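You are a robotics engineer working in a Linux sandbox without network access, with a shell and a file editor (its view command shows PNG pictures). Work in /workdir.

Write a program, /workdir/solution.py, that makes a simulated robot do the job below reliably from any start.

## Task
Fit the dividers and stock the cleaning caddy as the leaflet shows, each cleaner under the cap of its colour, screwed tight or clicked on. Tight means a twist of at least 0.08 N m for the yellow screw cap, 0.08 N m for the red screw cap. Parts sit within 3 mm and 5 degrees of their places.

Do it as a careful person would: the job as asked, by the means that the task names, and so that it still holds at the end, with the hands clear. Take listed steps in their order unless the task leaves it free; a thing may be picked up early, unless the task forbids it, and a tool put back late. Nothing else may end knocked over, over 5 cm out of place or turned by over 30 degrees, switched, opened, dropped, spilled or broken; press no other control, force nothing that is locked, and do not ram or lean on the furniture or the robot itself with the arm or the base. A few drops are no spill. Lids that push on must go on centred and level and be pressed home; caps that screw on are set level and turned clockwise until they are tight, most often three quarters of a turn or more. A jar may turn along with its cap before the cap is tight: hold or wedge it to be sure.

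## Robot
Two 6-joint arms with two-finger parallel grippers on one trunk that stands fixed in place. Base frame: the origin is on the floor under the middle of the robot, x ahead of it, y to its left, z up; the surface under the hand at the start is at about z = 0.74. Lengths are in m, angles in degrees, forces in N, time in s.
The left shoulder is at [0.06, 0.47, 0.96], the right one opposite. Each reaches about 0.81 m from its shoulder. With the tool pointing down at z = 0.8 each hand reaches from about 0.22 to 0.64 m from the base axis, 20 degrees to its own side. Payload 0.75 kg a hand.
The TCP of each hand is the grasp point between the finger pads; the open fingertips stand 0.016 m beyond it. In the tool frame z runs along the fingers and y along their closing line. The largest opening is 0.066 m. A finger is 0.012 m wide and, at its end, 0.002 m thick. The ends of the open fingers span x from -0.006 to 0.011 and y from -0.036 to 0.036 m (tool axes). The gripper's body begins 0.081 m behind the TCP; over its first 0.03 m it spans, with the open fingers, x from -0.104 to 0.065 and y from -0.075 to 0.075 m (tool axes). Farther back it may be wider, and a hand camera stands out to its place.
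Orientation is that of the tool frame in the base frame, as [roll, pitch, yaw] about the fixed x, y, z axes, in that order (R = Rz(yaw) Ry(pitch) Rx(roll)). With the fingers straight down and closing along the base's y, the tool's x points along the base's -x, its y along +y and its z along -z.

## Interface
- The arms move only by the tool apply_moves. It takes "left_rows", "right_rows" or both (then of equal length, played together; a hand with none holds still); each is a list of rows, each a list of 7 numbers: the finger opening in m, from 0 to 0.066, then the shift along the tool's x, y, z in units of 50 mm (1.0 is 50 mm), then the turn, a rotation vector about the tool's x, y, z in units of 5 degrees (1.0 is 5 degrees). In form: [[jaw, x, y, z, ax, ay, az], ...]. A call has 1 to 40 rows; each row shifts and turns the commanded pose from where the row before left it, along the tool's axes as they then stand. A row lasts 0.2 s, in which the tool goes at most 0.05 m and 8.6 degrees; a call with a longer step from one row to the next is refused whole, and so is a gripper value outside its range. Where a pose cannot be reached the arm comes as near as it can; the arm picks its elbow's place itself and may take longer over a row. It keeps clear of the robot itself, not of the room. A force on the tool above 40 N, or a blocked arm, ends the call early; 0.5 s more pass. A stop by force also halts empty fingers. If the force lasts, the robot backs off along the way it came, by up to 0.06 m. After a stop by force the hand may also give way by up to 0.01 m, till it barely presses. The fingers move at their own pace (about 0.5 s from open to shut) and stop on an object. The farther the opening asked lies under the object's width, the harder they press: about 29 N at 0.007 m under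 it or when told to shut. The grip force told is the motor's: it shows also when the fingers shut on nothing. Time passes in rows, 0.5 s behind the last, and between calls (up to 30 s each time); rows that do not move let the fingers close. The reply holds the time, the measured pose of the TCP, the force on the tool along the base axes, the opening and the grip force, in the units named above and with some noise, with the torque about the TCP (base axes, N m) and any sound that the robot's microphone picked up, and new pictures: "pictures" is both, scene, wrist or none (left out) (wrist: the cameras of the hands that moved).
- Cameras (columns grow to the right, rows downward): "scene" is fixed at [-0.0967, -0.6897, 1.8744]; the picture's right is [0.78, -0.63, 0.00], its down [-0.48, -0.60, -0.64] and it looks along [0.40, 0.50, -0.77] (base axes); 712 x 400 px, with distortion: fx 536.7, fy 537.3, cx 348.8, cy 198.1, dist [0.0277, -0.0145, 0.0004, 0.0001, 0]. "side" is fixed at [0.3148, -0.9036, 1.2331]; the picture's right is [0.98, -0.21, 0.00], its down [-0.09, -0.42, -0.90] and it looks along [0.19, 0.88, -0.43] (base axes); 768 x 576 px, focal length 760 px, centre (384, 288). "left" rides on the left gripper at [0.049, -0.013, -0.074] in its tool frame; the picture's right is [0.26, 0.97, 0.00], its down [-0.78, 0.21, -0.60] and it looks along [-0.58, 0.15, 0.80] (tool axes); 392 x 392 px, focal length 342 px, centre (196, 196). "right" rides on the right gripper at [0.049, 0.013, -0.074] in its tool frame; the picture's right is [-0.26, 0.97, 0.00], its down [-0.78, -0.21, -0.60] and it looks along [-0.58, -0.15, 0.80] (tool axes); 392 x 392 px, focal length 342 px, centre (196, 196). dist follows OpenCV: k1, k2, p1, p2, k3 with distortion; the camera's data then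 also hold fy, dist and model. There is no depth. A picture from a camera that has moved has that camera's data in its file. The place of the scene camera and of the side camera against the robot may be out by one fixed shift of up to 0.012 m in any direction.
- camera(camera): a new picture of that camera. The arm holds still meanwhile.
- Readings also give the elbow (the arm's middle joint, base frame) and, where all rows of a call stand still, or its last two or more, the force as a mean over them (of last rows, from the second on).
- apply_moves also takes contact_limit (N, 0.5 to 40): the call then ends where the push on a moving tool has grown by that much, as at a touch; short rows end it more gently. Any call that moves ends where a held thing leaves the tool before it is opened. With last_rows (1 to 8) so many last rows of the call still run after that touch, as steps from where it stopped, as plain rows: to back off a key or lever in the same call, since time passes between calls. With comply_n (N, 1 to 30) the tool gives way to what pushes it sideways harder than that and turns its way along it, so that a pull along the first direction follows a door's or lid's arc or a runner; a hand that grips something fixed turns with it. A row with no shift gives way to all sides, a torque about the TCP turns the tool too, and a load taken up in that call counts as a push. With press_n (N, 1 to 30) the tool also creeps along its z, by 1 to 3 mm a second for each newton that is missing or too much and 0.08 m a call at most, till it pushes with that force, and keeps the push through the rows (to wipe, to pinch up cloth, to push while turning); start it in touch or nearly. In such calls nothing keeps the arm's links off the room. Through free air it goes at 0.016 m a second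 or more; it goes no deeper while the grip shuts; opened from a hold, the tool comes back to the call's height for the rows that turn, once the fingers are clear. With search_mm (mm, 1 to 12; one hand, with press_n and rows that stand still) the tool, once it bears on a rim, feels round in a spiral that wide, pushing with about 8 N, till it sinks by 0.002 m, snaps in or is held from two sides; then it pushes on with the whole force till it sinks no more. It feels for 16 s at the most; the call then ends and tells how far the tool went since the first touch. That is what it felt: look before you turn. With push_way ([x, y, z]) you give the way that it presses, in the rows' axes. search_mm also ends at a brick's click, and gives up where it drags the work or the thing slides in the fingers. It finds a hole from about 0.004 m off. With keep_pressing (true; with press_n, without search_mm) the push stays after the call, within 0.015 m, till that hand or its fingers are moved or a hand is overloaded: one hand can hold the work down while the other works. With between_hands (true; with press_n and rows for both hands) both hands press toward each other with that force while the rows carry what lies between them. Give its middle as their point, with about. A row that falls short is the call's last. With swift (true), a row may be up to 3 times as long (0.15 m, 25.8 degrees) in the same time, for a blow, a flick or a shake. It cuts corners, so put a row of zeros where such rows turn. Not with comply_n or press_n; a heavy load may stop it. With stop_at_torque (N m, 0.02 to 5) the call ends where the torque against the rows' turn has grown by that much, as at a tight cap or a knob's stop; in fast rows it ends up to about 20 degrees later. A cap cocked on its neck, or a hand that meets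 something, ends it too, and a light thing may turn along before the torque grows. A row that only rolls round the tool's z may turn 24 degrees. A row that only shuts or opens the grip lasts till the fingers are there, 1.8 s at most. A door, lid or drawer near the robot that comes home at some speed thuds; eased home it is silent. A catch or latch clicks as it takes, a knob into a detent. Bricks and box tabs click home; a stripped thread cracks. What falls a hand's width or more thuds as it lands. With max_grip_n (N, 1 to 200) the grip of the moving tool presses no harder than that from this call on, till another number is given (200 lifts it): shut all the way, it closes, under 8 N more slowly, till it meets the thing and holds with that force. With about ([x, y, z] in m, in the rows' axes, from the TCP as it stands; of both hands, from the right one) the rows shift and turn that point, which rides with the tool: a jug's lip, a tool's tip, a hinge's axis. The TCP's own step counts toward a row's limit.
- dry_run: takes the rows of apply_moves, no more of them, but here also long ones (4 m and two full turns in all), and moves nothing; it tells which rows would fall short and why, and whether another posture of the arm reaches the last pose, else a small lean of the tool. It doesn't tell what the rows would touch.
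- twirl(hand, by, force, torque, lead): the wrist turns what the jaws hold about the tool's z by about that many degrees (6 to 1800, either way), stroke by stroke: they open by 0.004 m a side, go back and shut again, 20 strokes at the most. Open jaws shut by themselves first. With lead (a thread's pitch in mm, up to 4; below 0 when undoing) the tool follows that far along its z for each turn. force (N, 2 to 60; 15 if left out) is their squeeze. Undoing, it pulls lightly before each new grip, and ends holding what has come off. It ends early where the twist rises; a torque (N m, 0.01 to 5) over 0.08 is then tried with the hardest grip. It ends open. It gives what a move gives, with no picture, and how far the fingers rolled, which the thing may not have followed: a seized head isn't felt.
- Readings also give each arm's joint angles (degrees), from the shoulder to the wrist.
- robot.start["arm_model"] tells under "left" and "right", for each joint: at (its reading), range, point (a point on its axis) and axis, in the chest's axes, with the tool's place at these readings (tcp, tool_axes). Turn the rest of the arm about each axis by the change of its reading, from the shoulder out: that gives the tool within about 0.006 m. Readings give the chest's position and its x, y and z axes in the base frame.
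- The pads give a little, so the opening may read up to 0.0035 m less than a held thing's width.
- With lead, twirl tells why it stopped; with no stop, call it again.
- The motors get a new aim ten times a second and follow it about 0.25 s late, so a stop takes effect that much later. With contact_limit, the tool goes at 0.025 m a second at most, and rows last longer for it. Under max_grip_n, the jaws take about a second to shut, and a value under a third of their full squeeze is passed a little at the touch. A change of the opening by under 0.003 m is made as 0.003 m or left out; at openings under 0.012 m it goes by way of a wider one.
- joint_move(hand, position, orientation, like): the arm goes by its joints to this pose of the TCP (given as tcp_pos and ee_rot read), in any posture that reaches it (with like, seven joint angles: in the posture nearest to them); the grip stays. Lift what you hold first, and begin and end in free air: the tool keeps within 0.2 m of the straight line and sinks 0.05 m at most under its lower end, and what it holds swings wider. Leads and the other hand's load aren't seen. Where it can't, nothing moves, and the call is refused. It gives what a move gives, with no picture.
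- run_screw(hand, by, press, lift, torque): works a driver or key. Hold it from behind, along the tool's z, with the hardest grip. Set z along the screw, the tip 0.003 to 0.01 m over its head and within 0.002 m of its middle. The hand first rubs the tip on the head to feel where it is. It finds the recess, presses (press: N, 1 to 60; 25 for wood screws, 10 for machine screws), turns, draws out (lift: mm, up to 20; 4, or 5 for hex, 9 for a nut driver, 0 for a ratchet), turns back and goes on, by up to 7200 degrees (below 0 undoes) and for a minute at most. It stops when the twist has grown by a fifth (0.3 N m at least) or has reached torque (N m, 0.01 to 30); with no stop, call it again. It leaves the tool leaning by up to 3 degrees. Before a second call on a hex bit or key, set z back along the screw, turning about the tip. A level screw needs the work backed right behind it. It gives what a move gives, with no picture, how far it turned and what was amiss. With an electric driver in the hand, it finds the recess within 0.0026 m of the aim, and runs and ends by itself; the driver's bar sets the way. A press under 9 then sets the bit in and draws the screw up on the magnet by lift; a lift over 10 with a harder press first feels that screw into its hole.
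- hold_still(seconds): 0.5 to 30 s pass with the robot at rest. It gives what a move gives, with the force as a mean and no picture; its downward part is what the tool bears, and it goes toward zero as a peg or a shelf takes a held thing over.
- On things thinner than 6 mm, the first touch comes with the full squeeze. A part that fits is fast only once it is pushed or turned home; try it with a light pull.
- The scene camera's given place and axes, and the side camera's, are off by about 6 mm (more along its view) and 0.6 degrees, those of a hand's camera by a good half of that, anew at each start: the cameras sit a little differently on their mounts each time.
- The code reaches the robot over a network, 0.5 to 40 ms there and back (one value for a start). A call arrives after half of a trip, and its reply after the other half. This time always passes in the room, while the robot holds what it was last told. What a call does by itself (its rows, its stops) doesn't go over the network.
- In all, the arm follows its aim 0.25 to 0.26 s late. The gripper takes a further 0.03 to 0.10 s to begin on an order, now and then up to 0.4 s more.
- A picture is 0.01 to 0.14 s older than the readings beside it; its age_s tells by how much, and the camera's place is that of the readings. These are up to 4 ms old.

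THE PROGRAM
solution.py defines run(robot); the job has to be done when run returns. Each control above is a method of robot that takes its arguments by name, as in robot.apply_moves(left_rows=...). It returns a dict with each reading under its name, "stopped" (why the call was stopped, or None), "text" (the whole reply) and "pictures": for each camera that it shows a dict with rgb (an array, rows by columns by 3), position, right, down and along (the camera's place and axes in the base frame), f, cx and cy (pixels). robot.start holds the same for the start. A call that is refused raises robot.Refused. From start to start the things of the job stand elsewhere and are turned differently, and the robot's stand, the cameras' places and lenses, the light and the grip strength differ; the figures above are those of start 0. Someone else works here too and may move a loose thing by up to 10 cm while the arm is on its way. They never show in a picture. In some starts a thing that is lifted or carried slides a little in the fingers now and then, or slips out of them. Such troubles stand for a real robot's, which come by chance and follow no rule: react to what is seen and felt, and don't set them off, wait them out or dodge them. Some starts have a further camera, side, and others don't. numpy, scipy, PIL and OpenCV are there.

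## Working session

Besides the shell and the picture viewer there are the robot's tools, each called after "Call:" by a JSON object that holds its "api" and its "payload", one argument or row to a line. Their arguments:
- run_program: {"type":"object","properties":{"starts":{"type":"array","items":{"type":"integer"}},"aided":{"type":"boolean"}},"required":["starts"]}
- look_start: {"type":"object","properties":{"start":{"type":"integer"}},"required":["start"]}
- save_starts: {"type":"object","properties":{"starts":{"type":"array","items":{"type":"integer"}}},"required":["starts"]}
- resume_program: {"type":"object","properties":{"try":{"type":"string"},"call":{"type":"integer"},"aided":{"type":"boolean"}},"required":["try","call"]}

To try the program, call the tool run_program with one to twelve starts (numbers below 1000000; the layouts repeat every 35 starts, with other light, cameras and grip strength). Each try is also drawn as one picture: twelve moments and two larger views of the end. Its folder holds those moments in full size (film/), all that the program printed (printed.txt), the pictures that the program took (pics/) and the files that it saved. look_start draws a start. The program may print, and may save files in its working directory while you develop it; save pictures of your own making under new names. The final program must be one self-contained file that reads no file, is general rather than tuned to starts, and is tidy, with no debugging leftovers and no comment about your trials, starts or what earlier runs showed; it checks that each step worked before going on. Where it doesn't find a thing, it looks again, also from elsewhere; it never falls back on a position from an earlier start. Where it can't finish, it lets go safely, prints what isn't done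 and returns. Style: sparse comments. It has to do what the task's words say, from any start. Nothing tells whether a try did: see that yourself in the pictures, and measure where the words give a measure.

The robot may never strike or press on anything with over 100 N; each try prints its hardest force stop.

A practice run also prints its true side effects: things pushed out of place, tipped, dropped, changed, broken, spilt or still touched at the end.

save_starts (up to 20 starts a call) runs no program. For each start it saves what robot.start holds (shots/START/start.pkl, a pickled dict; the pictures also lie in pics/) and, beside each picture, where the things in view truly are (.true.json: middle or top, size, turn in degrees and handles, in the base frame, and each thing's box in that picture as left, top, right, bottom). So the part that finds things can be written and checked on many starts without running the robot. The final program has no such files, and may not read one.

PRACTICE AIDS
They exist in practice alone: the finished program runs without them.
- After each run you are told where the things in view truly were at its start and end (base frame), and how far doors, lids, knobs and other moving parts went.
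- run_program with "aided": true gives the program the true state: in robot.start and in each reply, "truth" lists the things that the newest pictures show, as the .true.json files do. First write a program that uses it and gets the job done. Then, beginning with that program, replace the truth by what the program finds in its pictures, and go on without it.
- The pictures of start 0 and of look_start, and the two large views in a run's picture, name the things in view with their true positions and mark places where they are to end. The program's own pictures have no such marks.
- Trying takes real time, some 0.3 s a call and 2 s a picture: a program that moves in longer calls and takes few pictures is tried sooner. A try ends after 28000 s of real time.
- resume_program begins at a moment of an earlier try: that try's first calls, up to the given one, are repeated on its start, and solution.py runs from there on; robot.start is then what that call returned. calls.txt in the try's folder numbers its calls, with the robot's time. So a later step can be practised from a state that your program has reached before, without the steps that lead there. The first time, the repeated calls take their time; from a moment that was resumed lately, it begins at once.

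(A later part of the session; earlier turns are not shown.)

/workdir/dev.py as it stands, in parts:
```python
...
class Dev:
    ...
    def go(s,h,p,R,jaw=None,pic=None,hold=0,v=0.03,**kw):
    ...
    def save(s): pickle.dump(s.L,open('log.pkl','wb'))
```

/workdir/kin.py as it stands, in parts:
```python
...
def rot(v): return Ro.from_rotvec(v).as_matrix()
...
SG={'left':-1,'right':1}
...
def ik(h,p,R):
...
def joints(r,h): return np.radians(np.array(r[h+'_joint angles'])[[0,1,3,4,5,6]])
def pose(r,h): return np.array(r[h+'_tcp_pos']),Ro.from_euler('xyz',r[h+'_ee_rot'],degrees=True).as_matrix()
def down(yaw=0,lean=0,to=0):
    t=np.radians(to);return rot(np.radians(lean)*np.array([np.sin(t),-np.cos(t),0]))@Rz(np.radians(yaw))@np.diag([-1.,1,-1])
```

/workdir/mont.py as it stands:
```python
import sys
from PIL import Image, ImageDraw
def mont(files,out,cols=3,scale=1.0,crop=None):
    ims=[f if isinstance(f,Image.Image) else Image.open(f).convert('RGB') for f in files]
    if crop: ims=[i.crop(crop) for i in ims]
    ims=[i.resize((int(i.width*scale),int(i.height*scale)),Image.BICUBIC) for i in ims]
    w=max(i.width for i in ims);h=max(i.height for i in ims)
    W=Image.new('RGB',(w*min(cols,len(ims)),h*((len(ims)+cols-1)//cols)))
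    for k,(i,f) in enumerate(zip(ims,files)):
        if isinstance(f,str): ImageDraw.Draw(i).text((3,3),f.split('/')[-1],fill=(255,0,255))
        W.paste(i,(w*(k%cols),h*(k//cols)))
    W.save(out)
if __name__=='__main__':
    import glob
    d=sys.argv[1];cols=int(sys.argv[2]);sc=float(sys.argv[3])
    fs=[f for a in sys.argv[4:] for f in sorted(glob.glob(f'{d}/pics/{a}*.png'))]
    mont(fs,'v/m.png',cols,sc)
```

Call:
{"api": "run_program", "payload": {
  "starts": [0,3],
  "aided": true
}}

```text
start 0: the program ran to its end; ended at 22 s after 12 calls; force stops 0; side effects: none; picture: runs/004_start0/film.png
truly, at the start (base frame, m): cleaning caddy middle [0.539, -0.099, 0.771], turned 0.0 degrees; long divider middle [0.668, 0.17, 0.772], turned -90.0 degrees; short divider middle [0.628, 0.17, 0.772], turned -90.0 degrees; short divider middle [0.588, 0.17, 0.772], turned -90.0 degrees; yellow bottle middle [0.492, -0.455, 0.8], turned -90.0 degrees; blue can middle [0.492, -0.295, 0.807], turned -90.0 degrees; orange can middle [0.588, -0.375, 0.807], turned -90.0 degrees; green shaker middle [0.588, -0.455, 0.792], turned -90.0 degrees; purple shaker middle [0.588, -0.295, 0.792], turned -90.0 degrees; red bottle middle [0.492, -0.375, 0.8], turned -90.0 degrees; yellow screw cap middle [0.448, 0.17, 0.753], turned -90.0 degrees; blue spray cap middle [0.526, 0.092, 0.76], turned -90.0 degrees; orange spray cap middle [0.435, 0.338, 0.756], turned -67.0 degrees; green shaker lid middle [0.526, 0.17, 0.751], turned -90.0 degrees; purple shaker lid middle [0.448, 0.092, 0.751], turned -90.0 degrees; red screw cap middle [0.526, 0.248, 0.753], turned -90.0 degrees
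truly, at the end (base frame, m): cleaning caddy middle [0.307, -0.054, 0.771], turned 96.0 degrees; long divider middle [0.668, 0.17, 0.772], turned -90.0 degrees; short divider middle [0.628, 0.17, 0.772], turned -90.0 degrees; short divider middle [0.588, 0.17, 0.772], turned -90.0 degrees; yellow bottle middle [0.492, -0.455, 0.8], turned -90.0 degrees; blue can middle [0.492, -0.295, 0.807], turned -90.0 degrees; orange can middle [0.588, -0.375, 0.807], turned -90.0 degrees; green shaker middle [0.588, -0.455, 0.792], turned -90.0 degrees; purple shaker middle [0.588, -0.295, 0.792], turned -90.0 degrees; red bottle middle [0.492, -0.375, 0.8], turned -90.0 degrees; yellow screw cap middle [0.448, 0.17, 0.753], turned -90.0 degrees; blue spray cap middle [0.526, 0.092, 0.76], turned -90.0 degrees; orange spray cap middle [0.435, 0.338, 0.756], turned -67.0 degrees; green shaker lid middle [0.526, 0.17, 0.751], turned -90.0 degrees; purple shaker lid middle [0.448, 0.092, 0.751], turned -90.0 degrees; red screw cap middle [0.526, 0.248, 0.753], turned -90.0 degrees
1 l [0.36 0.35 1.  ] e [ 2.  -0.8 -1.8] [-0.3  0.4  0. ] F [3.8, -0.9, 0.8] 0.066 0.1 None [] 2.2 2.1
2 r [ 0.539 -0.167  0.9  ] e [-3.1  0.5  0.3] [ 0.   0.2 -0.1] F [-5.6, -2.7, -0.8] 0.04 0.1 None [] 4.1 3.1
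3 r [ 0.539 -0.167  0.83 ] e [1.1 2.6 6.6] [ 0.3 -0.2  0. ] F [0.9, 0.5, 1.6] 0.04 0.0 None [] 5.3 1.9
4 r [ 0.539 -0.167  0.792] e [1.4 2.7 5.3] [ 0.3 -0.2  0. ] F [0.2, -0.8, 1.0] 0.04 0.2 None [] 6.7 2.2
5 r [ 0.539 -0.167  0.792] e [2.9 0.2 5. ] [ 0.1 -0.2 -1.3] F [-0.2, -0.9, 1.6] 0.0028 28.7 None [] 8.2 2.8
6 r [ 0.539 -0.167  0.83 ] e [ -3.5  -4.3 -21.4] [-1.3  1.9 -0.3] F [3.1, 1.4, -4.8] 0.0025 29.2 None [] 9.6 3.2
7 r [ 0.36 -0.15  0.83] e [  0.1  -1.8 -10.1] [-1.1  0.8  0.1] F [3.9, 4.4, -5.0] 0.0025 29.1 None [] 12.0 5.4
8 r [ 0.37 -0.05  0.83] e [ 1.3 -2.  -0.8] [-0.5  0.1 -0.3] F [-2.9, -3.1, -1.7] 0.0025 29.2 None [] 15.0 7.3
9 r [ 0.37  -0.05   0.793] e [5.1 1.1 7.3] [ 0.3 -0.5 -0.1] F [1.5, 1.1, 3.7] 0.0025 29.4 None [] 16.4 3.3
10 r [ 0.37  -0.05   0.793] e [4.8 0.4 5.5] [ 0.3 -0.4 -0.1] F [1.2, 0.5, 1.6] 0.0295 0.0 None [] 17.8 1.9
11 r [ 0.37 -0.05  0.9 ] e [  0.1  -4.1 -16. ] [-1.5  0.8 -0.1] F [0.7, -0.3, -2.0] 0.0295 0.2 None [] 19.1 3.0
12 r [ 0.3  -0.2   0.95] e [ 2.1  1.  -2. ] [-0.4 -0.   0.5] F [2.7, 3.0, -0.4] 0.0657 0.1 None [] 22.1 5.2

start 3: the program ran to its end; ended at 23 s after 12 calls; force stops 0; side effects: none; picture: runs/004_start3/film.png
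truly, at the start (base frame, m): cleaning caddy middle [0.547, -0.112, 0.771], turned -15.0 degrees; long divider middle [0.668, 0.17, 0.772], turned -90.0 degrees; short divider middle [0.628, 0.17, 0.772], turned -90.0 degrees; short divider middle [0.588, 0.17, 0.772], turned -90.0 degrees; yellow bottle middle [0.492, -0.455, 0.8], turned -90.0 degrees; blue can middle [0.492, -0.295, 0.807], turned -90.0 degrees; orange can middle [0.588, -0.375, 0.807], turned -90.0 degrees; green shaker middle [0.588, -0.455, 0.792], turned -90.0 degrees; purple shaker middle [0.588, -0.295, 0.792], turned -90.0 degrees; red bottle middle [0.492, -0.375, 0.8], turned -90.0 degrees; yellow screw cap middle [0.448, 0.17, 0.753], turned -90.0 degrees; blue spray cap middle [0.526, 0.092, 0.76], turned -90.0 degrees; orange spray cap middle [0.448, 0.248, 0.76], turned -90.0 degrees; green shaker lid middle [0.526, 0.17, 0.751], turned -90.0 degrees; purple shaker lid middle [0.448, 0.092, 0.751], turned -90.0 degrees; red screw cap middle [0.526, 0.248, 0.753], turned -90.0 degrees
truly, at the end (base frame, m): cleaning caddy middle [0.302, -0.033, 0.771], turned 84.0 degrees; long divider middle [0.668, 0.17, 0.772], turned -90.0 degrees; short divider middle [0.628, 0.17, 0.772], turned -90.0 degrees; short divider middle [0.588, 0.17, 0.772], turned -90.0 degrees; yellow bottle middle [0.492, -0.455, 0.8], turned -90.0 degrees; blue can middle [0.492, -0.295, 0.807], turned -90.0 degrees; orange can middle [0.588, -0.375, 0.807], turned -90.0 degrees; green shaker middle [0.588, -0.455, 0.792], turned -90.0 degrees; purple shaker middle [0.588, -0.295, 0.792], turned -90.0 degrees; red bottle middle [0.492, -0.375, 0.8], turned -90.0 degrees; yellow screw cap middle [0.448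, 0.17, 0.753], turned -90.0 degrees; blue spray cap middle [0.526, 0.092, 0.76], turned -90.0 degrees; orange spray cap middle [0.448, 0.248, 0.76], turned -90.0 degrees; green shaker lid middle [0.526, 0.17, 0.751], turned -90.0 degrees; purple shaker lid middle [0.448, 0.092, 0.751], turned -90.0 degrees; red screw cap middle [0.526, 0.248, 0.753], turned -90.0 degrees
1 l [0.36 0.35 1.  ] e [ 1.4 -0.8 -1.1] [-0.   0.6  0.2] F [3.3, -1.0, 0.6] 0.066 0.1 None [] 2.4 3.2
2 r [ 0.529 -0.178  0.9  ] e [-0.2 -1.1  0.6] [0.1 0.3 0.1] F [-6.3, -3.3, -0.4] 0.0401 0.0 None [] 4.9 3.6
3 r [ 0.529 -0.178  0.83 ] e [ 1.3 -0.   4.6] [ 0.3 -0.1  0.1] F [1.5, 0.2, 0.9] 0.0401 0.0 None [] 6.1 1.9
4 r [ 0.529 -0.178  0.792] e [2.1 1.  5.1] [ 0.4 -0.1  0.1] F [0.6, -0.5, 1.1] 0.0401 0.0 None [] 7.5 2.2
5 r [ 0.529 -0.178  0.792] e [1.9 1.2 4.1] [ 0.3 -0.1  0.7] F [0.7, 0.5, 4.4] 0.0024 32.8 None [] 9.0 2.6
6 r [ 0.529 -0.178  0.83 ] e [ -5.6  -2.7 -22.2] [-1.3  2.3  0.2] F [2.1, 1.3, -5.3] 0.0024 33.1 None [] 10.5 3.4
7 r [ 0.36 -0.15  0.83] e [ -0.7   0.4 -11. ] [-1.1  1.1  0.3] F [3.2, 4.1, -4.3] 0.0024 33.1 None [] 12.9 4.6
8 r [ 0.37 -0.05  0.83] e [-0.2 -2.3 -0.6] [-0.3  0.1 -0.1] F [-2.7, -3.9, -1.9] 0.0024 32.8 None [] 16.2 7.3
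9 r [ 0.37  -0.05   0.793] e [2.5 0.6 6.9] [ 0.4 -0.4  0.1] F [0.4, 1.8, 3.2] 0.0027 33.5 None [] 17.6 3.7
10 r [ 0.37  -0.05   0.793] e [2.  0.3 4.7] [ 0.2 -0.3 -0. ] F [-1.2, -1.1, 1.0] 0.0296 0.0 None [] 19.0 2.2
11 r [ 0.37 -0.05  0.9 ] e [ -1.4  -3.7 -14.8] [-1.4  0.9  0.1] F [0.1, 0.3, -1.3] 0.0296 0.2 None [] 20.3 2.6
12 r [ 0.3  -0.2   0.95] e [ 0.5  2.5 -2.8] [-0.2  0.3  0.6] F [2.1, 2.4, -0.7] 0.0656 0.1 None [] 23.3 5.0
```

```bash
cd /workdir; ls runs
```

```text
003_start0
004_start0
004_start3
```

```bash
cd /workdir
cat >> dev.py <<'E'
CAMP={'left':np.array([.049,-.013,-.074]),'right':np.array([.049,.013,-.074])}
CAMA={'left':np.array([-.58,.15,.80]),'right':np.array([-.58,-.15,.80])}
def view(h,target,yaw,lean,dist,to=None):
    R=down(yaw,lean,yaw if to is None else to);a=CAMA[h]+[.1,0,.07];a/=np.linalg.norm(a)
    return np.array(target)-R@(CAMP[h]+a*dist),R
E
cat > views.py <<'E'
from dev import *
rng=np.random.default_rng(1)
def pick(h,target,n,zmin,yaws,dists=(.18,.32),leans=(-20,40)):
    out=[]
    while len(out)<n:
        yaw=rng.uniform(*yaws);p,R=view(h,target+rng.uniform(-.025,.025,3)*[1,1,0],yaw,rng.uniform(*leans),rng.uniform(*dists))
        R=rot(rng.normal(size=3)*.1)@R
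        q=ik(h,p,R)
        if q is None or q[2]<.5 or q[1]>1.1 or q[4]<.5 or q[4]>2.0 or abs(q[5])>2.8 or p[2]<zmin or p[0]>.62 or p[0]<.25: continue
        out.append((yaw,p,R))
    out.sort(key=lambda t:t[0]);return [o[1:] for o in out]
V={'right':pick('right',np.array([.54,-.375,.8]),7,.92,(-80,80),(.22,.36))+pick('right',np.array([.52,-.1,.77]),9,.86,(-50,130))[::-1],
   'left':pick('left',np.array([.52,.17,.76]),12,.85,(-120,70))[::-1]+pick('left',np.array([.52,-.1,.77]),4,.88,(-100,-30),(.25,.4),(10,50))}
if __name__=='__main__':
    for h in V:
        for p,R in V[h]: print(h,np.round(p,2),np.round(np.degrees(ik(h,p,R))))
E
python3 views.py | head -40
cat > solution.py <<'E'
import sys; sys.path.insert(0,'/workdir')
from views import *
def run(robot):
    D=Dev(robot);go=D.go
    def safe(h,p,R,**k):
        if min(p[2],D.cmd[h][0][2])<.92 and np.linalg.norm(p-D.cmd[h][0])>.2 and h=='right': go(h,[.38,-.25,.97],down(30))
        r=go(h,p,R,pic='wrist',hold=1,**k)
    go('left',[0.30,0.35,1.0],down(-30))
    for p,R in V['right']: safe('right',p,R)
    go('right',[.3,-.3,.97],down(30))
    for p,R in V['left']: safe('left',p,R)
    go('left',[0.30,0.35,1.0],down(-30))
    p=np.array([.3,-.0,.88]);R=down(45)
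    go('right',p,R)
    for d,v,hold in (([0,0,.03],.03,0),([0,0,0],.03,0),([0,0,.03],.01,0),([0,0,0],.01,0),([0,0,.03],.01,4),([0,0,0],.01,4),([.02,-.02,0],.01,0),([0,0,0],.01,0),([-.02,-.02,0],.01,0),([0,0,0],.01,0)):
        go('right',p+d,R,v=v,hold=hold)
        if v==.03:
            for k in range(2):
                r=robot.hold_still(seconds=1);print('   still',np.round((pose(r,'right')[0]-p-d)*1000,1))
    c=p.copy()
    for tgt in ([0,0,0],[.003,0,0],[0,0,-.01],[0,.002,-.01]):
        for k in range(4):
            c=c+(p+tgt-pose(D.r,'right')[0]);go('right',c,R);print('      miss',np.round((pose(D.r,'right')[0]-p-tgt)*1000,1))
    D.save()
E
```

```text
right [ 0.45 -0.22  1.01] [ 44.  22.  73. -28.  89.  94.]
right [ 0.48 -0.37  0.97] [15. 19. 81. -2. 85. 11.]
right [ 0.45 -0.39  0.97] [ 18.  13.  91. -13.  84. -10.]
right [ 0.4  -0.45  0.97] [  1.  -9. 119.   3.  57. -44.]
right [ 0.39 -0.45  0.97] [ -7. -11. 122.  21.  58. -46.]
right [ 0.42 -0.52  0.97] [-15.  -3. 111.  13.  64. -81.]
right [ 0.48 -0.47  1.02] [ -0.  12.  83.   0.  86. -80.]
right [ 0.5  -0.15  0.88] [ 37.  45.  54.  -1.  83. -53.]
right [ 0.51 -0.13  0.92] [ 45.  43.  53. -21.  82. -45.]
right [ 0.48 -0.25  0.92] [ 23.  20.  90.  14.  61. -73.]
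right [ 0.5  -0.13  0.9 ] [ 37.  55.  32.   3. 100. -42.]
right [ 0.45 -0.18  0.96] [ 32.  29.  68.  11.  87. -32.]
right [ 0.37 -0.15  0.87] [ 52.  16. 109. -20.  39.  23.]
right [ 0.45 -0.1   0.93] [ 44.  50.  38.  -2. 100.  43.]
right [ 0.39 -0.05  0.92] [ 57.  25.  84. -17.  52.  75.]
right [ 0.46 -0.05  0.92] [46. 48. 40.  2. 88. 75.]
left [0.44 0.1  0.85] [ 49.  46.  59. -15.  79.  90.]
left [0.52 0.15 0.91] [31. 48. 45. 13. 88. 67.]
left [0.53 0.17 0.87] [30. 59. 32. 10. 98. 55.]
left [0.48 0.14 0.88] [34. 46. 54. 10. 85. 43.]
left [0.43 0.12 0.92] [41. 33. 70.  6. 76. 38.]
left [0.43 0.12 0.98] [42. 34. 56.  1. 92. 42.]
left [0.45 0.17 0.95] [37. 37. 58.  3. 96. 11.]
left [0.46 0.17 0.96] [ 36.  44.  42.   3. 109.   8.]
left [0.44 0.21 0.98] [ 38.  27.  69. -10.  92. -20.]
left [0.43 0.26 0.87] [ 25.  17. 105.  14.  51. -47.]
left [0.44 0.28 0.87] [ 13.  16. 114.  43.  47. -87.]
left [0.51 0.26 0.88] [ 19.  30.  82.  16.  65. -96.]
left [0.47 0.06 0.93] [ 40.  42.  51.  15.  79. -36.]
left [0.42 0.   0.92] [ 49.  42.  55.  11.  70. -21.]
left [0.4  0.03 0.95] [ 49.  36.  59.   9.  76. -19.]
left [0.41 0.02 0.93] [53. 35. 65. -3. 63.  2.]
```

Call:
{"api": "run_program", "payload": {
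  "starts": [30]
}}

```text
start 30: the program ran to its end; ended at 95 s after 67 calls; force stops 0; side effects: none; picture: runs/005_start30/film.png
truly, at the start (base frame, m): cleaning caddy middle [0.52, -0.1, 0.771], turned -90.0 degrees; long divider middle [0.668, 0.17, 0.772], turned -90.0 degrees; short divider middle [0.628, 0.17, 0.772], turned -90.0 degrees; short divider middle [0.588, 0.17, 0.772], turned -90.0 degrees; yellow bottle middle [0.492, -0.455, 0.8], turned -90.0 degrees; blue can middle [0.492, -0.295, 0.807], turned -90.0 degrees; orange can middle [0.588, -0.375, 0.807], turned -90.0 degrees; green shaker middle [0.588, -0.455, 0.792], turned -90.0 degrees; purple shaker middle [0.588, -0.295, 0.792], turned -90.0 degrees; red bottle middle [0.492, -0.375, 0.8], turned -90.0 degrees; yellow screw cap middle [0.448, 0.329, 0.749], turned 51.0 degrees; blue spray cap middle [0.526, 0.092, 0.76], turned -90.0 degrees; orange spray cap middle [0.448, 0.248, 0.76], turned -90.0 degrees; green shaker lid middle [0.526, 0.17, 0.751], turned -90.0 degrees; purple shaker lid middle [0.448, 0.092, 0.751], turned -90.0 degrees; red screw cap middle [0.526, 0.248, 0.753], turned -90.0 degrees
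truly, at the end (base frame, m): cleaning caddy middle [0.52, -0.1, 0.771], turned -90.0 degrees; long divider middle [0.668, 0.17, 0.772], turned -90.0 degrees; short divider middle [0.628, 0.17, 0.772], turned -90.0 degrees; short divider middle [0.588, 0.17, 0.772], turned -90.0 degrees; yellow bottle middle [0.492, -0.455, 0.8], turned -90.0 degrees; blue can middle [0.492, -0.295, 0.807], turned -90.0 degrees; orange can middle [0.588, -0.375, 0.807], turned -90.0 degrees; green shaker middle [0.588, -0.455, 0.792], turned -90.0 degrees; purple shaker middle [0.588, -0.295, 0.792], turned -90.0 degrees; red bottle middle [0.492, -0.375, 0.8], turned -90.0 degrees; yellow screw cap middle [0.448, 0.329, 0.749], turned 51.0 degrees; blue spray cap middle [0.526, 0.092, 0.76], turned -90.0 degrees; orange spray cap middle [0.448, 0.248, 0.76], turned -90.0 degrees; green shaker lid middle [0.526, 0.17, 0.751], turned -90.0 degrees; purple shaker lid middle [0.448, 0.092, 0.751], turned -90.0 degrees; red screw cap middle [0.526, 0.248, 0.753], turned -90.0 degrees

45 r [0.3  0.   0.88] e [ 0.4 -1.5 -0.3] [-0.1 -0.2  0.1] F [-2.9, -5.6, -0.8] 0.0659 0.1 None [] 81.7 1.1
46 r [ 0.28 -0.02  0.88] e [  1.4  -0.9 -10.2] [-1.1  0.3  0. ] F [3.2, 6.2, -0.6] 0.0659 0.1 None [] 82.9 1.1
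47 r [0.3  0.   0.88] e [-2.  -0.3  0.4] [ 0.  -0.3  0.1] F [-3.3, -4.7, 0.0] 0.0659 0.1 None [] 84.0 1.0
48 r [0.302 0.    0.88 ] e [-1.5 -0.3  1.2] [-0.1 -0.2 -0. ] F [-3.2, -4.9, -0.6] 0.0659 0.1 None [] 84.7 0.6
      miss [0.5 0.  0.8]
49 r [0.302 0.    0.879] e [-1.  -0.3  2. ] [-0.1 -0.2 -0. ] F [-2.0, -4.5, 0.9] 0.0659 0.1 None [] 85.4 1.0
      miss [0.5 0.  0.8]
50 r [0.301 0.    0.878] e [-0.5 -0.4  2.3] [-0.1 -0.2 -0. ] F [-1.7, -3.1, 0.1] 0.0659 0.0 None [] 86.1 0.6
      miss [ 0.5 -0.1  0.3]
51 r [0.3   0.    0.878] e [ 0.1 -0.3  2.6] [-0.1 -0.2 -0. ] F [-0.9, -2.7, 0.6] 0.0659 0.1 None [] 86.8 0.6
      miss [0.6 0.1 0.3]
52 r [0.303 0.    0.877] e [-2.2 -0.3  2.2] [-0.1 -0.2  0.1] F [-2.6, -3.9, 0.2] 0.0659 0.0 None [] 87.5 0.6
      miss [-2.3  0.  -0.4]
53 r [0.305 0.    0.878] e [-2.  -1.3  0.5] [-0.1 -0.1  0.1] F [-2.4, -5.2, -0.1] 0.0659 0.1 None [] 88.2 0.6
      miss [ 0.2 -1.  -1.7]
54 r [0.305 0.001 0.88 ] e [-1.5 -1.3  0.2] [-0.1 -0.2  0.1] F [-2.1, -5.6, -0.3] 0.0659 0.0 None [] 88.9 0.6
      miss [ 0.5  0.  -0.3]
55 r [0.304 0.001 0.88 ] e [-0.9 -1.3 -0.1] [-0.1 -0.2  0.1] F [-2.2, -5.5, -0.4] 0.0659 0.1 None [] 89.7 0.6
      miss [ 0.6  0.  -0.3]
56 r [0.301 0.001 0.87 ] e [ 2.7 -0.1  4.7] [ 0.3 -0.4 -0.1] F [1.0, 1.2, 1.3] 0.0659 0.2 None [] 90.4 0.7
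      miss [3.6 1.2 4.8]
57 r [0.297 0.    0.865] e [1.6 0.4 3.5] [ 0.1 -0.3 -0. ] F [1.9, 1.7, 0.5] 0.0659 0.1 None [] 91.1 0.9
      miss [-1.1  0.5 -1.2]
58 r [ 0.298 -0.     0.866] e [0.6 0.9 1.4] [ 0.1 -0.3 -0. ] F [1.0, 1.3, 2.4] 0.0659 0.1 None [] 91.8 0.7
      miss [-1.   0.5 -2.1]
59 r [ 0.299 -0.001  0.869] e [-0.4  1.4 -0.7] [ 0.1 -0.3 -0. ] F [0.4, 1.2, -0.4] 0.0659 0.1 None [] 92.5 0.6
      miss [-1.   0.5 -2.1]
60 r [0.3   0.001 0.871] e [-1.7 -0.6 -1. ] [-0.1 -0.1  0. ] F [-3.1, -4.4, -0.8] 0.0659 0.0 None [] 93.2 0.7
      miss [-1.3 -2.  -0.3]
61 r [0.302 0.003 0.871] e [-1.9 -0.1  0.8] [-0.1 -0.2  0.1] F [-3.1, -5.1, -0.7] 0.0659 0.1 None [] 93.9 0.6
      miss [-0.2  0.5  1.8]
62 r [0.302 0.002 0.869] e [-2.1  0.4  2.4] [-0.1 -0.2  0.1] F [-2.3, -2.9, 1.4] 0.0659 0.0 None [] 94.6 0.6
      miss [-0.2  0.5  1.6]
63 r [0.302 0.002 0.868] e [-1.8  1.8  4. ] [ 0.2 -0.4  0.1] F [-0.4, 1.9, 0.9] 0.0659 0.0 None [] 95.3 0.7
      miss [0.3 1.4 1.6]
```

```bash
cd /workdir; head -50 runs/005_start30/printed.txt | cut -c1-130 | sed -e 's/0.06[0-9]* 0.[0-9] None \[\]//'; python3 -c "
from mont import *;import glob
fs=sorted(glob.glob('runs/005_start30/pics/*right.png'))[1:]
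mont(fs,'v/m.png',4,1.2)"
```

```text
1 l [0.3  0.35 1.  ] e [ 3.  -1.6  0.4] [-0.4  0.3 -0.1] F [2.7, -1.4, 0.8]  2.4 2.3
2 r [ 0.451 -0.219  1.013] e [-2.8 -0.3  2.7] [0.3 0.  0. ] F [-2.0, -1.2, -0.7]  4.5 2.4
3 r [ 0.481 -0.367  0.97 ] e [-1.6  0.1  0.6] [ 0.5  0.2 -0.3] F [-4.3, -1.8, -0.8]  6.8 2.5
4 r [ 0.448 -0.392  0.973] e [ 1.   1.4 -6.5] [ 0.3  0.9 -0.3] F [5.4, 1.5, 0.2]  8.3 2.0
5 r [ 0.395 -0.455  0.969] e [ 0.6  2.5 -4.4] [ 0.7  0.7 -0. ] F [3.1, 0.2, -0.2]  9.8 2.0
6 r [ 0.388 -0.449  0.97 ] e [ 0.5  2.5 -3.1] [0.6 0.6 0.3] F [3.2, -0.3, 1.3]  11.1 1.6
7 r [ 0.416 -0.522  0.973] e [-2.8  2.8 -2.6] [0.9 0.3 0. ] F [-3.6, 0.6, -0.6]  12.8 2.0
8 r [ 0.475 -0.469  1.017] e [-3.2  1.  -1.6] [ 0.9  0.2 -0.2] F [-3.2, 0.1, -1.3]  14.4 2.2
9 r [ 0.38 -0.25  0.97] e [0.1 2.5 4. ] [ 0.6 -0.2  0.2] F [0.0, -0.4, 1.3]  16.7 2.3
10 r [ 0.496 -0.15   0.876] e [0.7 1.  1.3] [ 0.   0.3 -0.4] F [-4.3, -5.3, -0.4]  19.0 2.6
11 r [ 0.505 -0.129  0.92 ] e [ -2.1  -0.1 -16. ] [-1.1  1.7  0. ] F [-0.3, -0.2, -1.2]  20.3 1.8
12 r [ 0.479 -0.246  0.922] e [ -0.4  -0.4 -10.4] [-0.2  1.   0.1] F [4.9, 1.8, -0.5]  21.8 2.3
13 r [ 0.496 -0.128  0.901] e [-1.4  3.6  0.5] [0.2 0.4 0.2] F [-5.4, -3.6, -1.1]  23.6 2.5
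14 r [ 0.448 -0.183  0.959] e [-0.2  1.5 -9.1] [-0.5  1.1  0.5] F [6.3, 4.0, -0.6]  25.1 2.3
15 r [ 0.372 -0.145  0.873] e [-0.4 -0.6 -4.2] [-0.7  0.6  0.1] F [3.1, 2.8, -2.3]  26.8 2.5
16 r [ 0.451 -0.097  0.926] e [-0.8  1.8  0.7] [-0.1 -0.2  0.2] F [-5.2, -4.0, -0.9]  29.0 3.2
17 r [ 0.388 -0.05   0.922] e [  0.3   1.4 -10.1] [-1.3  0.7 -0.1] F [2.7, 5.0, -1.1]  30.8 2.8
18 r [ 0.456 -0.052  0.923] e [-0.7  2.3  0.5] [-0.  -0.1 -0. ] F [-5.9, -5.1, -1.4]  32.3 2.1
19 r [ 0.3  -0.3   0.97] e [ 1.8  4.3 -0.7] [0.3 0.2 0. ] F [2.8, 1.7, 0.4]  34.9 2.4
20 l [0.444 0.096 0.851] e [-2.3  0.2  3.6] [-0.3  0.2 -0.4] F [-4.0, 5.1, -0.1]  37.8 2.9
21 l [0.517 0.148 0.905] e [0.1 0.8 1.7] [-0.3 -0.1  0.2] F [-7.0, 4.2, -1.8]  39.3 2.0
22 l [0.527 0.167 0.865] e [-1.8 -2.9  1.7] [-0.5  0.5  0.1] F [-8.1, 4.7, -1.3]  40.4 1.4
23 l [0.485 0.142 0.878] e [ -1.7  -2.2 -10.6] [0.4 1.3 0.1] F [7.4, -5.8, -1.6]  41.5 1.4
24 l [0.432 0.121 0.916] e [-0.3 -0.8 -9.2] [0.4 0.9 0.1] F [5.2, -4.5, -1.4]  42.8 1.6
25 l [0.434 0.123 0.978] e [-0.5  2.   0.6] [-0.3  0.4 -0.1] F [-4.7, 3.9, -2.3]  44.2 1.8
26 l [0.448 0.171 0.946] e [ 1.9 -1.6  4.8] [-0.8 -0.4  0.3] F [-1.2, 0.6, 0.8]  45.7 1.7
27 l [0.457 0.166 0.959] e [-0.2 -2.2  2.4] [-0.1 -0.1  0. ] F [-6.5, 5.2, -0.8]  46.6 1.2
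28 l [0.442 0.211 0.978] e [ 1.3 -0.8 -8.5] [0.  1.1 0.2] F [6.8, -3.3, 1.0]  48.3 2.0
29 l [0.431 0.255 0.875] e [ 0.2  0.9 -5.3] [ 0.2  0.9 -0. ] F [4.3, -1.3, -1.7]  49.8 2.0
30 l [0.436 0.282 0.873] e [ 1.7 -1.2 -3.4] [-0.3  0.3 -0.1] F [3.1, -1.1, -0.9]  51.1 1.6
31 l [0.511 0.263 0.882] e [-1.6 -0.7 -0.2] [-0.7  0.2  0.4] F [-4.4, 2.1, -1.3]  53.0 1.9
32 l [0.466 0.063 0.932] e [-1.4 -0.6  0.3] [-0.3  0.2  0. ] F [-5.6, 4.8, -1.5]  55.4 2.4
33 l [0.421 0.004 0.916] e [-1.3 -1.1 -0.3] [-0.   0.3 -0.2] F [1.4, -1.9, 1.4]  56.7 1.6
34 l [0.4   0.028 0.95 ] e [  1.    1.2 -10.5] [ 0.7  0.8 -0.1] F [2.9, -3.4, -0.9]  57.8 1.3
35 l [0.414 0.017 0.934] e [ 1.3 -0.2 -8.7] [ 0.6  0.8 -0.1] F [5.0, -6.2, 1.2]  59.1 1.5
36 l [0.3  0.35 1.  ] e [ 1.5 -3.7 -1.1] [-0.4  0.  -0.2] F [3.6, -1.4, -0.1]  62.0 3.2
37 r [ 0.3  -0.    0.88] e [-0.6 -0.6 -0.2] [-0.1 -0.2 -0.1] F [-2.2, -4.7, 0.7]  64.8 3.9
38 r [0.3  0.   0.91] e [ -1.3  -1.9 -14.4] [-1.5  0.5 -0.1] F [-0.1, 1.4, -1.9]  65.7 1.1
   still [ -1.3  -1.8 -14.2]
   still [ -1.3  -1.8 -14.2]
39 r [0.3  0.   0.88] e [1.1 2.7 4.6] [ 0.3 -0.4 -0. ] F [0.3, 0.9, 1.4]  69.6 1.0
   still [1.1 2.8 4.2]
   still [1.1 2.8 4.2]
40 r [0.3  0.   0.91] e [ -1.6  -2.4 -16.1] [-1.7  0.6  0. ] F [-0.3, 0.7, -2.0]  73.9 1.4
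41 r [0.3  0.   0.88] e [0.  0.6 0.9] [-0.1 -0.2 -0. ] F [0.7, 1.9, 1.0]  75.2 1.1
42 r [0.3  0.   0.91] e [ -1.4  -2.3 -16.1] [-1.7  0.6  0. ] F [0.4, 0.5, -3.0]  77.3 1.7
43 r [0.3  0.   0.88] e [0.5 1.9 3.7] [ 0.1 -0.3 -0. ] F [0.3, 1.6, 1.0]  79.4 1.7
44 r [ 0.32 -0.02  0.88] e [ -1.1   0.2 -11.5] [-1.3  0.4  0. ] F [4.8, 6.6, 0.6]  80.5 1.3
45 r [0.3  0.   0.88] e [ 0.4 -1.5 -0.3] [-0.1 -0.2  0.1] F [-2.9, -5.6, -0.8]  81.7 1.1
46 r [ 0.28 -0.02  0.88] e [  1.4  -0.9 -10.2] [-1.1  0.3  0. ] F [3.2, 6.2, -0.6]  82.9 1.1
```

View /workdir/v/m.png

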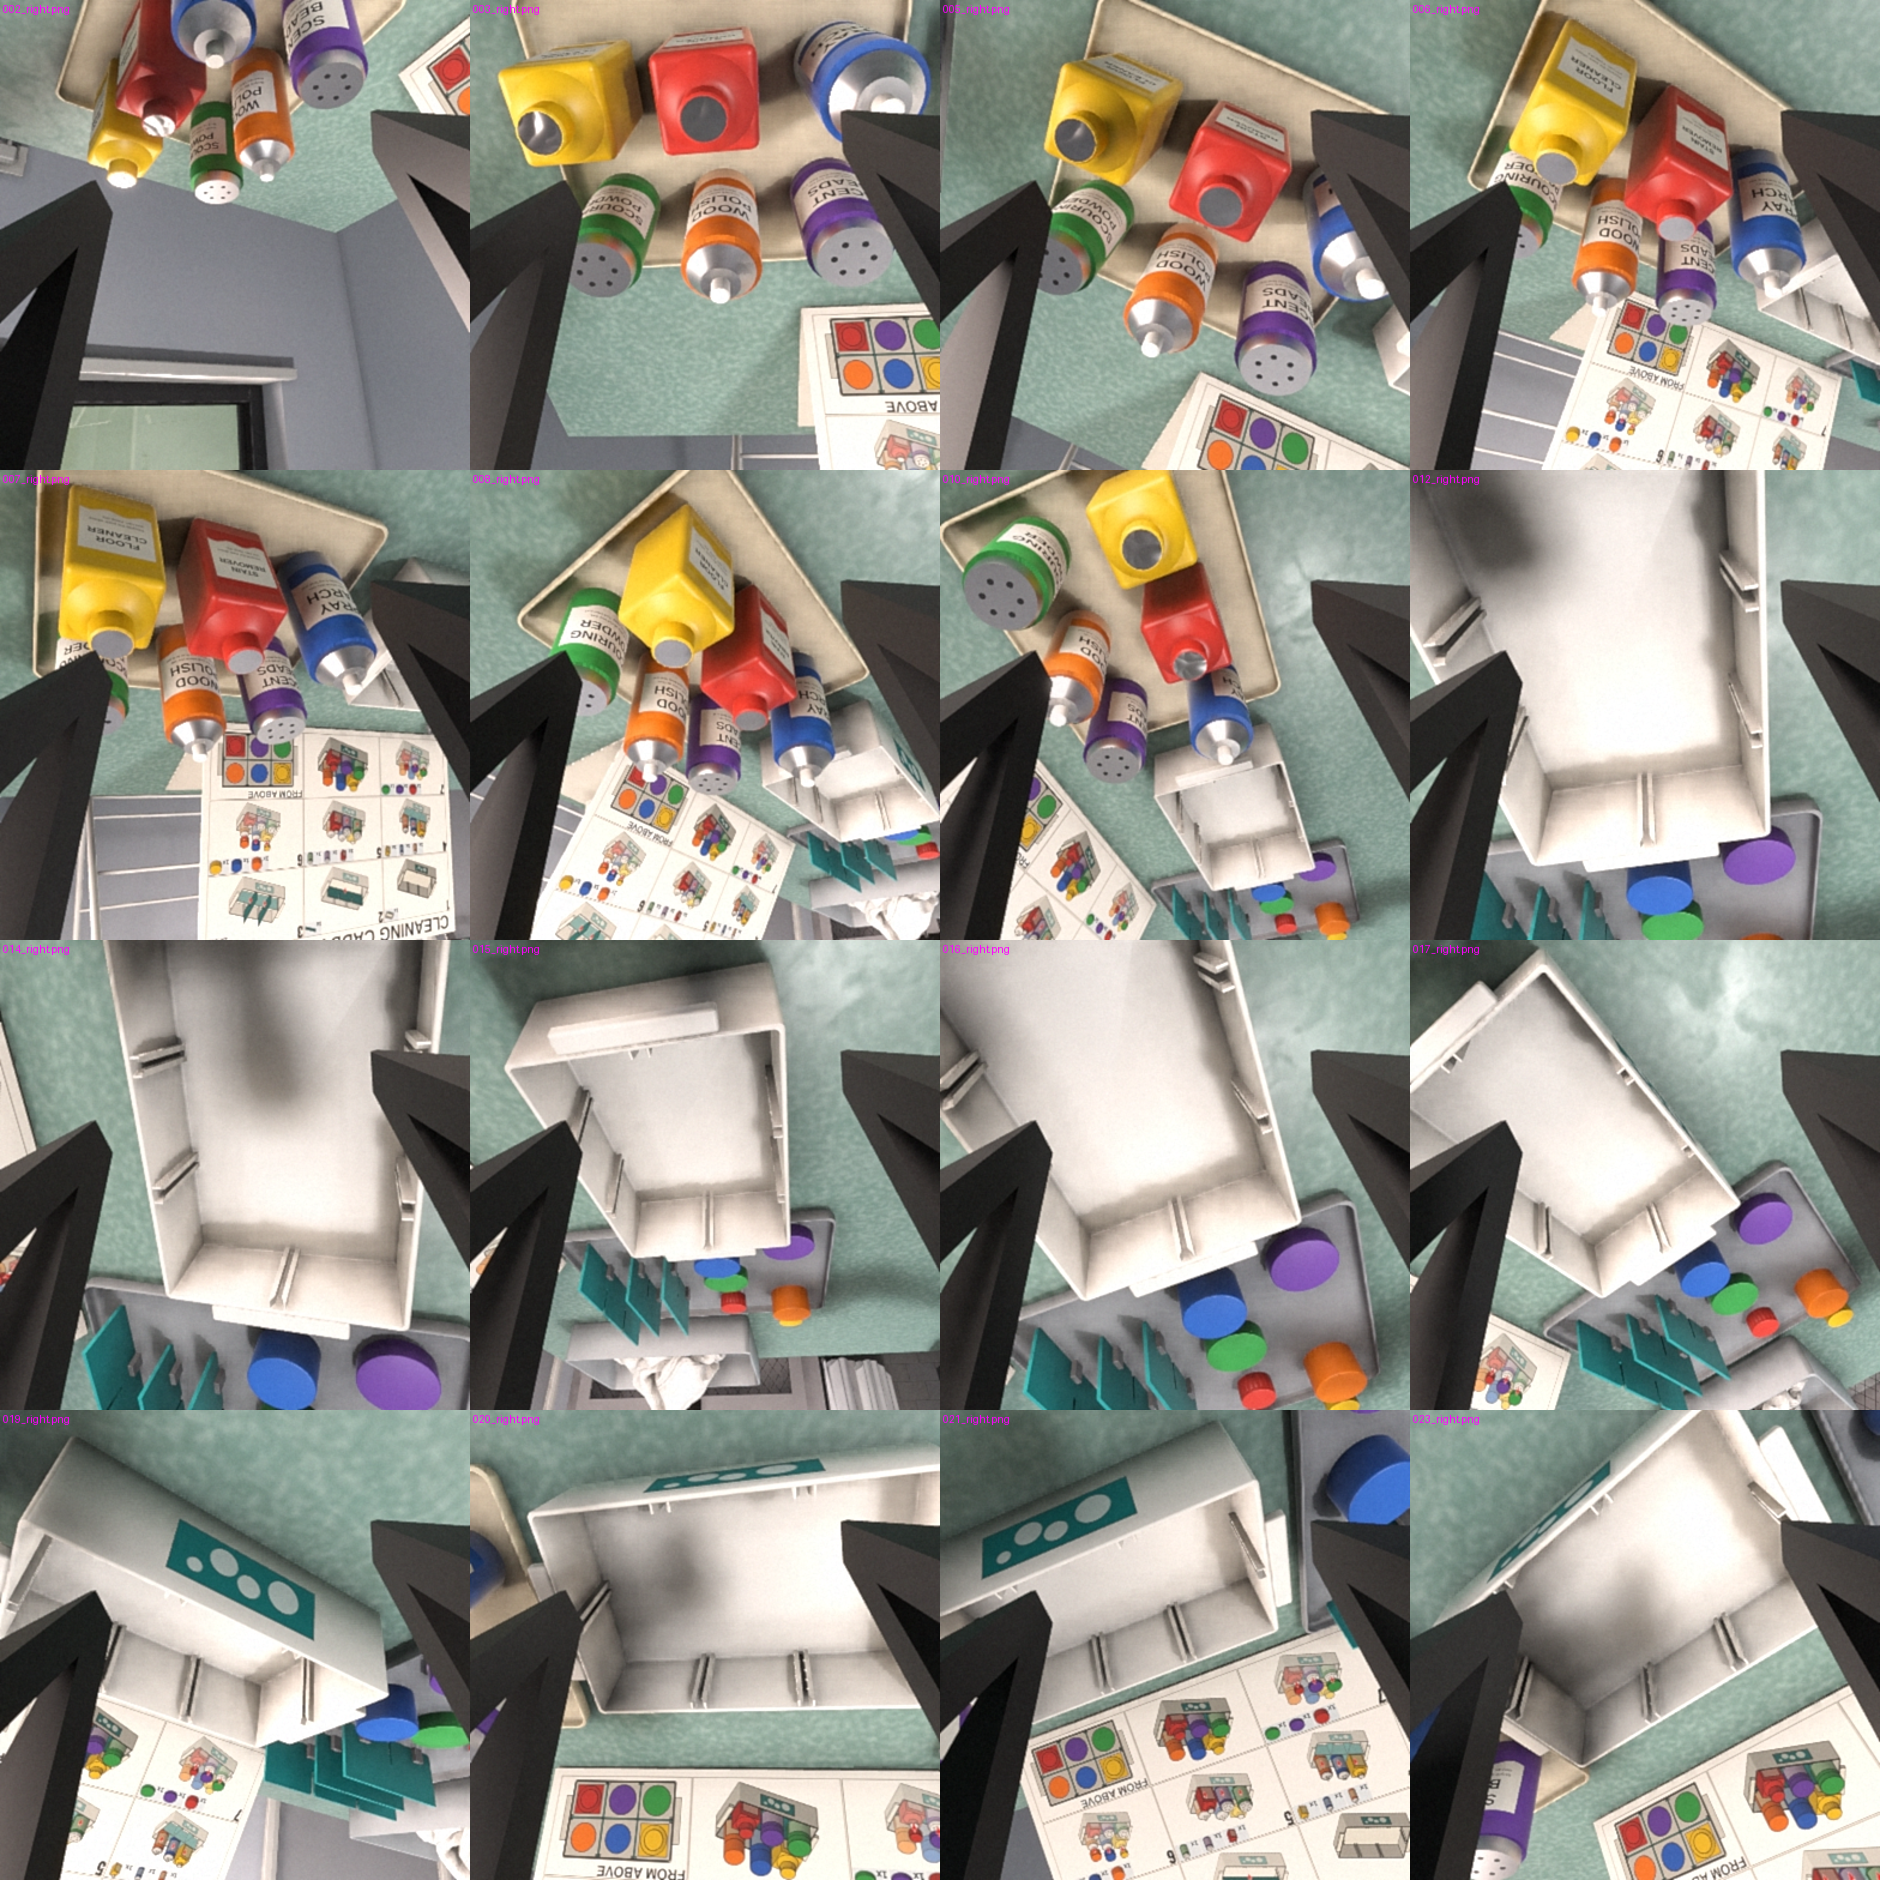

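```bash
cd /workdir; python3 -c "
from kin import *;import pickle
np.set_printoptions(precision=2,suppress=True,linewidth=200,formatter={'float':lambda x:'%6.2f'%x})
L=pickle.load(open('runs/005_start30/log.pkl','rb'))
last={h:joints(L[0][2],h) for h in SG}
for i,(h,c,r) in enumerate(L):
    if i==0 or 22<i<34: 
        if i: last[h]=joints(r,h)
        continue
    q=joints(r,h);qc=ik(h,*c);q2=ik(h,*pose(r,h))
    print(i,h[0],'dq',np.degrees(q-last[h]),'e',np.degrees(q-qc),'e2',np.degrees(q2-qc)[:3]);last[h]=q
"
```

```text
1 l dq [-26.30 -34.20  46.40   0.50 -13.10 -56.20] e [ -0.37   0.80  -0.86   0.50   0.26  -0.57] e2 [ -0.34   0.72  -0.74]
2 r dq [ -5.60  16.60 -10.30 -27.40  -3.30  44.10] e [  0.12  -0.64   0.29   0.34   0.10   0.01] e2 [  0.10  -0.68   0.44]
3 r dq [-29.80  -2.20   8.10  26.00  -4.40 -82.90] e [ -0.18  -0.18   0.23   0.57   0.02   0.00] e2 [ -0.18  -0.30   0.34]
4 r dq [  3.40  -4.80   9.00 -11.50  -0.90 -21.00] e [ -0.18   1.25  -0.51   0.56   0.14  -0.09] e2 [ -0.15   1.10  -0.32]
5 r dq [-16.90 -23.10  29.20  16.90 -26.70 -34.10] e [  0.06   0.88  -0.09   0.73  -0.14  -0.33] e2 [  0.04   0.81  -0.02]
6 r dq [ -7.80  -1.20   2.30  17.20   1.40  -2.50] e [  0.14   0.76  -0.23   0.49   0.21  -0.39] e2 [  0.15   0.71  -0.06]
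7 r dq [ -8.00   7.20  -9.80  -7.50   5.50 -34.80] e [ -0.02  -0.07   0.72   0.73  -0.12  -0.28] e2 [ -0.11  -0.13   0.74]
8 r dq [ 14.40  14.10 -28.20 -12.40  22.10   1.60] e [ -0.29  -0.28   0.70   0.87  -0.05  -0.16] e2 [ -0.31  -0.42   0.90]
9 r dq [ 35.00  -4.00  13.50  -0.90 -11.40  84.10] e [  0.09  -0.09  -0.62   0.40   0.21  -0.21] e2 [  0.11  -0.26  -0.44]
10 r dq [  2.20  38.50 -43.90  -1.70   9.30 -57.10] e [ -0.02   0.54  -1.19   0.16   0.91   0.32] e2 [ -0.03   0.43  -1.05]
11 r dq [  8.00  -1.00  -0.80 -19.60  -1.80   7.30] e [  0.02   1.98  -0.63   0.41   0.67  -0.27] e2 [  0.01   1.83  -0.44]
12 r dq [-22.10 -23.40  37.80  35.60 -21.90 -28.10] e [ -0.17   1.29  -0.03   0.30  -0.18  -0.41] e2 [ -0.12   1.23   0.09]
13 r dq [ 14.50  34.30 -59.90 -11.10  41.00  31.70] e [  0.21   1.04  -1.89   0.40   1.10   0.07] e2 [  0.22   0.92  -1.84]
14 r dq [ -5.20 -25.10  36.90   7.60 -13.60   9.10] e [  0.10   1.55  -0.75   0.11   0.51  -0.36] e2 [  0.11   1.44  -0.57]
15 r dq [ 19.70 -13.60  40.90 -31.20 -48.40  54.90] e [ -0.01   0.84  -0.49   0.42   0.66  -0.72] e2 [ -0.05   0.69  -0.34]
16 r dq [ -7.20  32.70 -71.30  17.90  61.40  20.60] e [  0.20   0.34  -0.67  -0.15   0.31  -0.06] e2 [  0.26   0.20  -0.51]
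17 r dq [ 12.70 -23.00  46.50 -15.00 -48.40  32.30] e [  0.17   1.67  -1.06   0.03   0.83  -0.10] e2 [  0.12   1.69  -1.06]
18 r dq [-11.00  21.90 -44.10  18.70  36.00  -0.20] e [  0.21   0.62  -1.14  -0.08   0.49   0.21] e2 [  0.24   0.43  -0.91]
19 r dq [-10.60 -57.40  78.10  -1.20 -17.20 -69.30] e [  0.29   0.85  -0.73   0.40  -0.12   0.19] e2 [  0.27   0.76  -0.65]
20 l dq [ 23.40  60.70 -57.80 -14.70   1.20  93.10] e [  0.10  -0.66   0.62   0.40  -0.04  -0.43] e2 [  0.06  -0.78   0.71]
21 l dq [-19.20   2.00 -14.20  27.50   9.30 -22.00] e [ -0.14  -0.33   0.31   0.22  -0.17  -0.03] e2 [ -0.15  -0.42   0.48]
22 l dq [ -0.70  11.30 -13.90  -3.00  10.50 -11.40] e [  0.11   0.32  -0.73   0.77   0.59   0.31] e2 [  0.09   0.22  -0.67]
34 l dq [  0.30  -5.20   4.10  -2.50   5.30   1.20] e [ -0.24   1.37  -0.42   0.13   0.34  -0.31] e2 [ -0.23   1.14  -0.10]
35 l dq [  3.70  -1.20   5.50 -11.70 -12.20  21.00] e [ -0.17   1.30  -0.77   0.36   0.45  -0.49] e2 [ -0.21   1.24  -0.69]
36 l dq [-26.00 -51.20  54.10   3.10  13.30  -5.10] e [  0.23   0.60  -0.36   0.40  -0.34  -0.17] e2 [  0.25   0.50  -0.25]
37 r dq [ 27.50  47.90 -52.30  -0.60   4.40  12.60] e [  0.15  -0.15   0.31  -0.20  -0.15   0.15] e2 [  0.11  -0.20   0.40]
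38 r dq [  0.00   0.20  -3.40   0.00   4.80   0.00] e [  0.15   1.52   0.11  -0.20  -0.03   0.15] e2 [  0.12   1.38   0.34]
39 r dq [  0.00   0.10   2.00   0.00  -4.10   0.00] e [  0.15   0.15  -1.09  -0.20   0.55   0.15] e2 [  0.12   0.05  -1.00]
40 r dq [  0.00   0.00  -1.80   0.00   4.00   0.00] e [  0.15   1.62   0.31  -0.20  -0.13   0.15] e2 [  0.14   1.51   0.44]
41 r dq [  0.00   0.00   2.50   0.00  -4.30   0.00] e [  0.15   0.15  -0.39  -0.20   0.25   0.15] e2 [  0.11   0.04  -0.26]
42 r dq [  0.00   0.00  -2.50   0.00   4.30   0.00] e [  0.15   1.62   0.31  -0.20  -0.13   0.15] e2 [  0.12   1.55   0.37]
43 r dq [  0.00   0.00   2.00   0.00  -4.00   0.00] e [  0.15   0.15  -0.89  -0.20   0.55   0.15] e2 [  0.12   0.03  -0.78]
44 r dq [ -2.90  -0.20   3.40   0.00  -1.60  -2.90] e [  0.22   1.72  -0.69  -0.20   0.37   0.22] e2 [  0.22   1.63  -0.66]
45 r dq [  2.70  -0.10  -2.20   0.00   0.90   2.70] e [ -0.05  -0.15   0.31  -0.20  -0.15  -0.05] e2 [ -0.03  -0.27   0.55]
46 r dq [  0.90  -4.00   9.20   0.00  -4.00   0.90] e [ -0.15   1.50  -0.61  -0.20   0.31  -0.15] e2 [ -0.09   1.45  -0.51]
47 r dq [ -0.60   3.90  -9.10   0.00   4.00  -0.60] e [  0.25  -0.25   0.41  -0.20  -0.15   0.25] e2 [  0.27  -0.39   0.62]
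48 r dq [ -0.20   0.30  -0.60   0.00   0.30  -0.30] e [  0.23  -0.24   0.25  -0.20  -0.01   0.13] e2 [  0.21  -0.31   0.33]
49 r dq [  0.00   0.00   0.00   0.00   0.00   0.00] e [  0.18  -0.24   0.09  -0.20   0.15   0.08] e2 [  0.17  -0.30   0.16]
50 r dq [  0.00   0.10   0.00   0.00   0.00   0.00] e [  0.13  -0.13  -0.08  -0.20   0.31   0.03] e2 [  0.11  -0.29   0.08]
51 r dq [  0.00   0.00   0.00   0.00  -0.10   0.00] e [  0.08  -0.12  -0.17  -0.20   0.28  -0.02] e2 [  0.06  -0.23  -0.10]
52 r dq [  0.00   0.00   0.00   0.00   0.00   0.00] e [  0.32  -0.36   0.22  -0.20   0.14   0.22] e2 [  0.28  -0.44   0.37]
53 r dq [ -0.30   0.20  -0.20   0.00   0.00  -0.30] e [  0.24  -0.38   0.50  -0.20  -0.12   0.14] e2 [  0.20  -0.45   0.73]
54 r dq [  0.00   0.10  -0.30   0.00   0.20   0.00] e [  0.17  -0.37   0.69  -0.20  -0.32   0.07] e2 [  0.16  -0.46   0.80]
55 r dq [  0.00   0.00   0.00   0.00   0.00   0.00] e [  0.12  -0.30   0.62  -0.20  -0.32   0.02] e2 [  0.10  -0.38   0.71]
56 r dq [  0.00   0.20   0.60   0.00  -1.20   0.20] e [ -0.23  -0.29  -0.33  -0.20   0.23  -0.13] e2 [ -0.17  -0.38  -0.24]
57 r dq [  0.40   0.00   1.20   0.00  -1.00   0.40] e [ -0.12  -0.00  -0.62  -0.20   0.42  -0.02] e2 [ -0.06  -0.18  -0.36]
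58 r dq [  0.10   0.00   0.10   0.00  -0.10   0.00] e [  0.12   0.07  -0.41  -0.20   0.14   0.12] e2 [  0.06  -0.05  -0.19]
59 r dq [  0.00   0.00   0.00   0.00   0.00   0.00] e [  0.24   0.20  -0.23  -0.20  -0.17   0.24] e2 [  0.18   0.08  -0.01]
60 r dq [  0.00   0.00  -0.30   0.00   0.70   0.00] e [  0.26  -0.07   0.37  -0.20  -0.10   0.26] e2 [  0.21  -0.18   0.53]
61 r dq [  0.00   0.40  -1.10   0.00   0.50  -0.10] e [  0.29  -0.18   0.27  -0.20  -0.09   0.19] e2 [  0.26  -0.29   0.37]
62 r dq [  0.00   0.00  -0.10   0.00   0.00   0.00] e [  0.33  -0.21  -0.13  -0.20   0.24   0.23] e2 [  0.31  -0.31   0.09]
63 r dq [  0.00   0.00   0.00   0.00  -0.30   0.00] e [  0.37  -0.23  -0.41  -0.20   0.24   0.27] e2 [  0.34  -0.34  -0.16]
```

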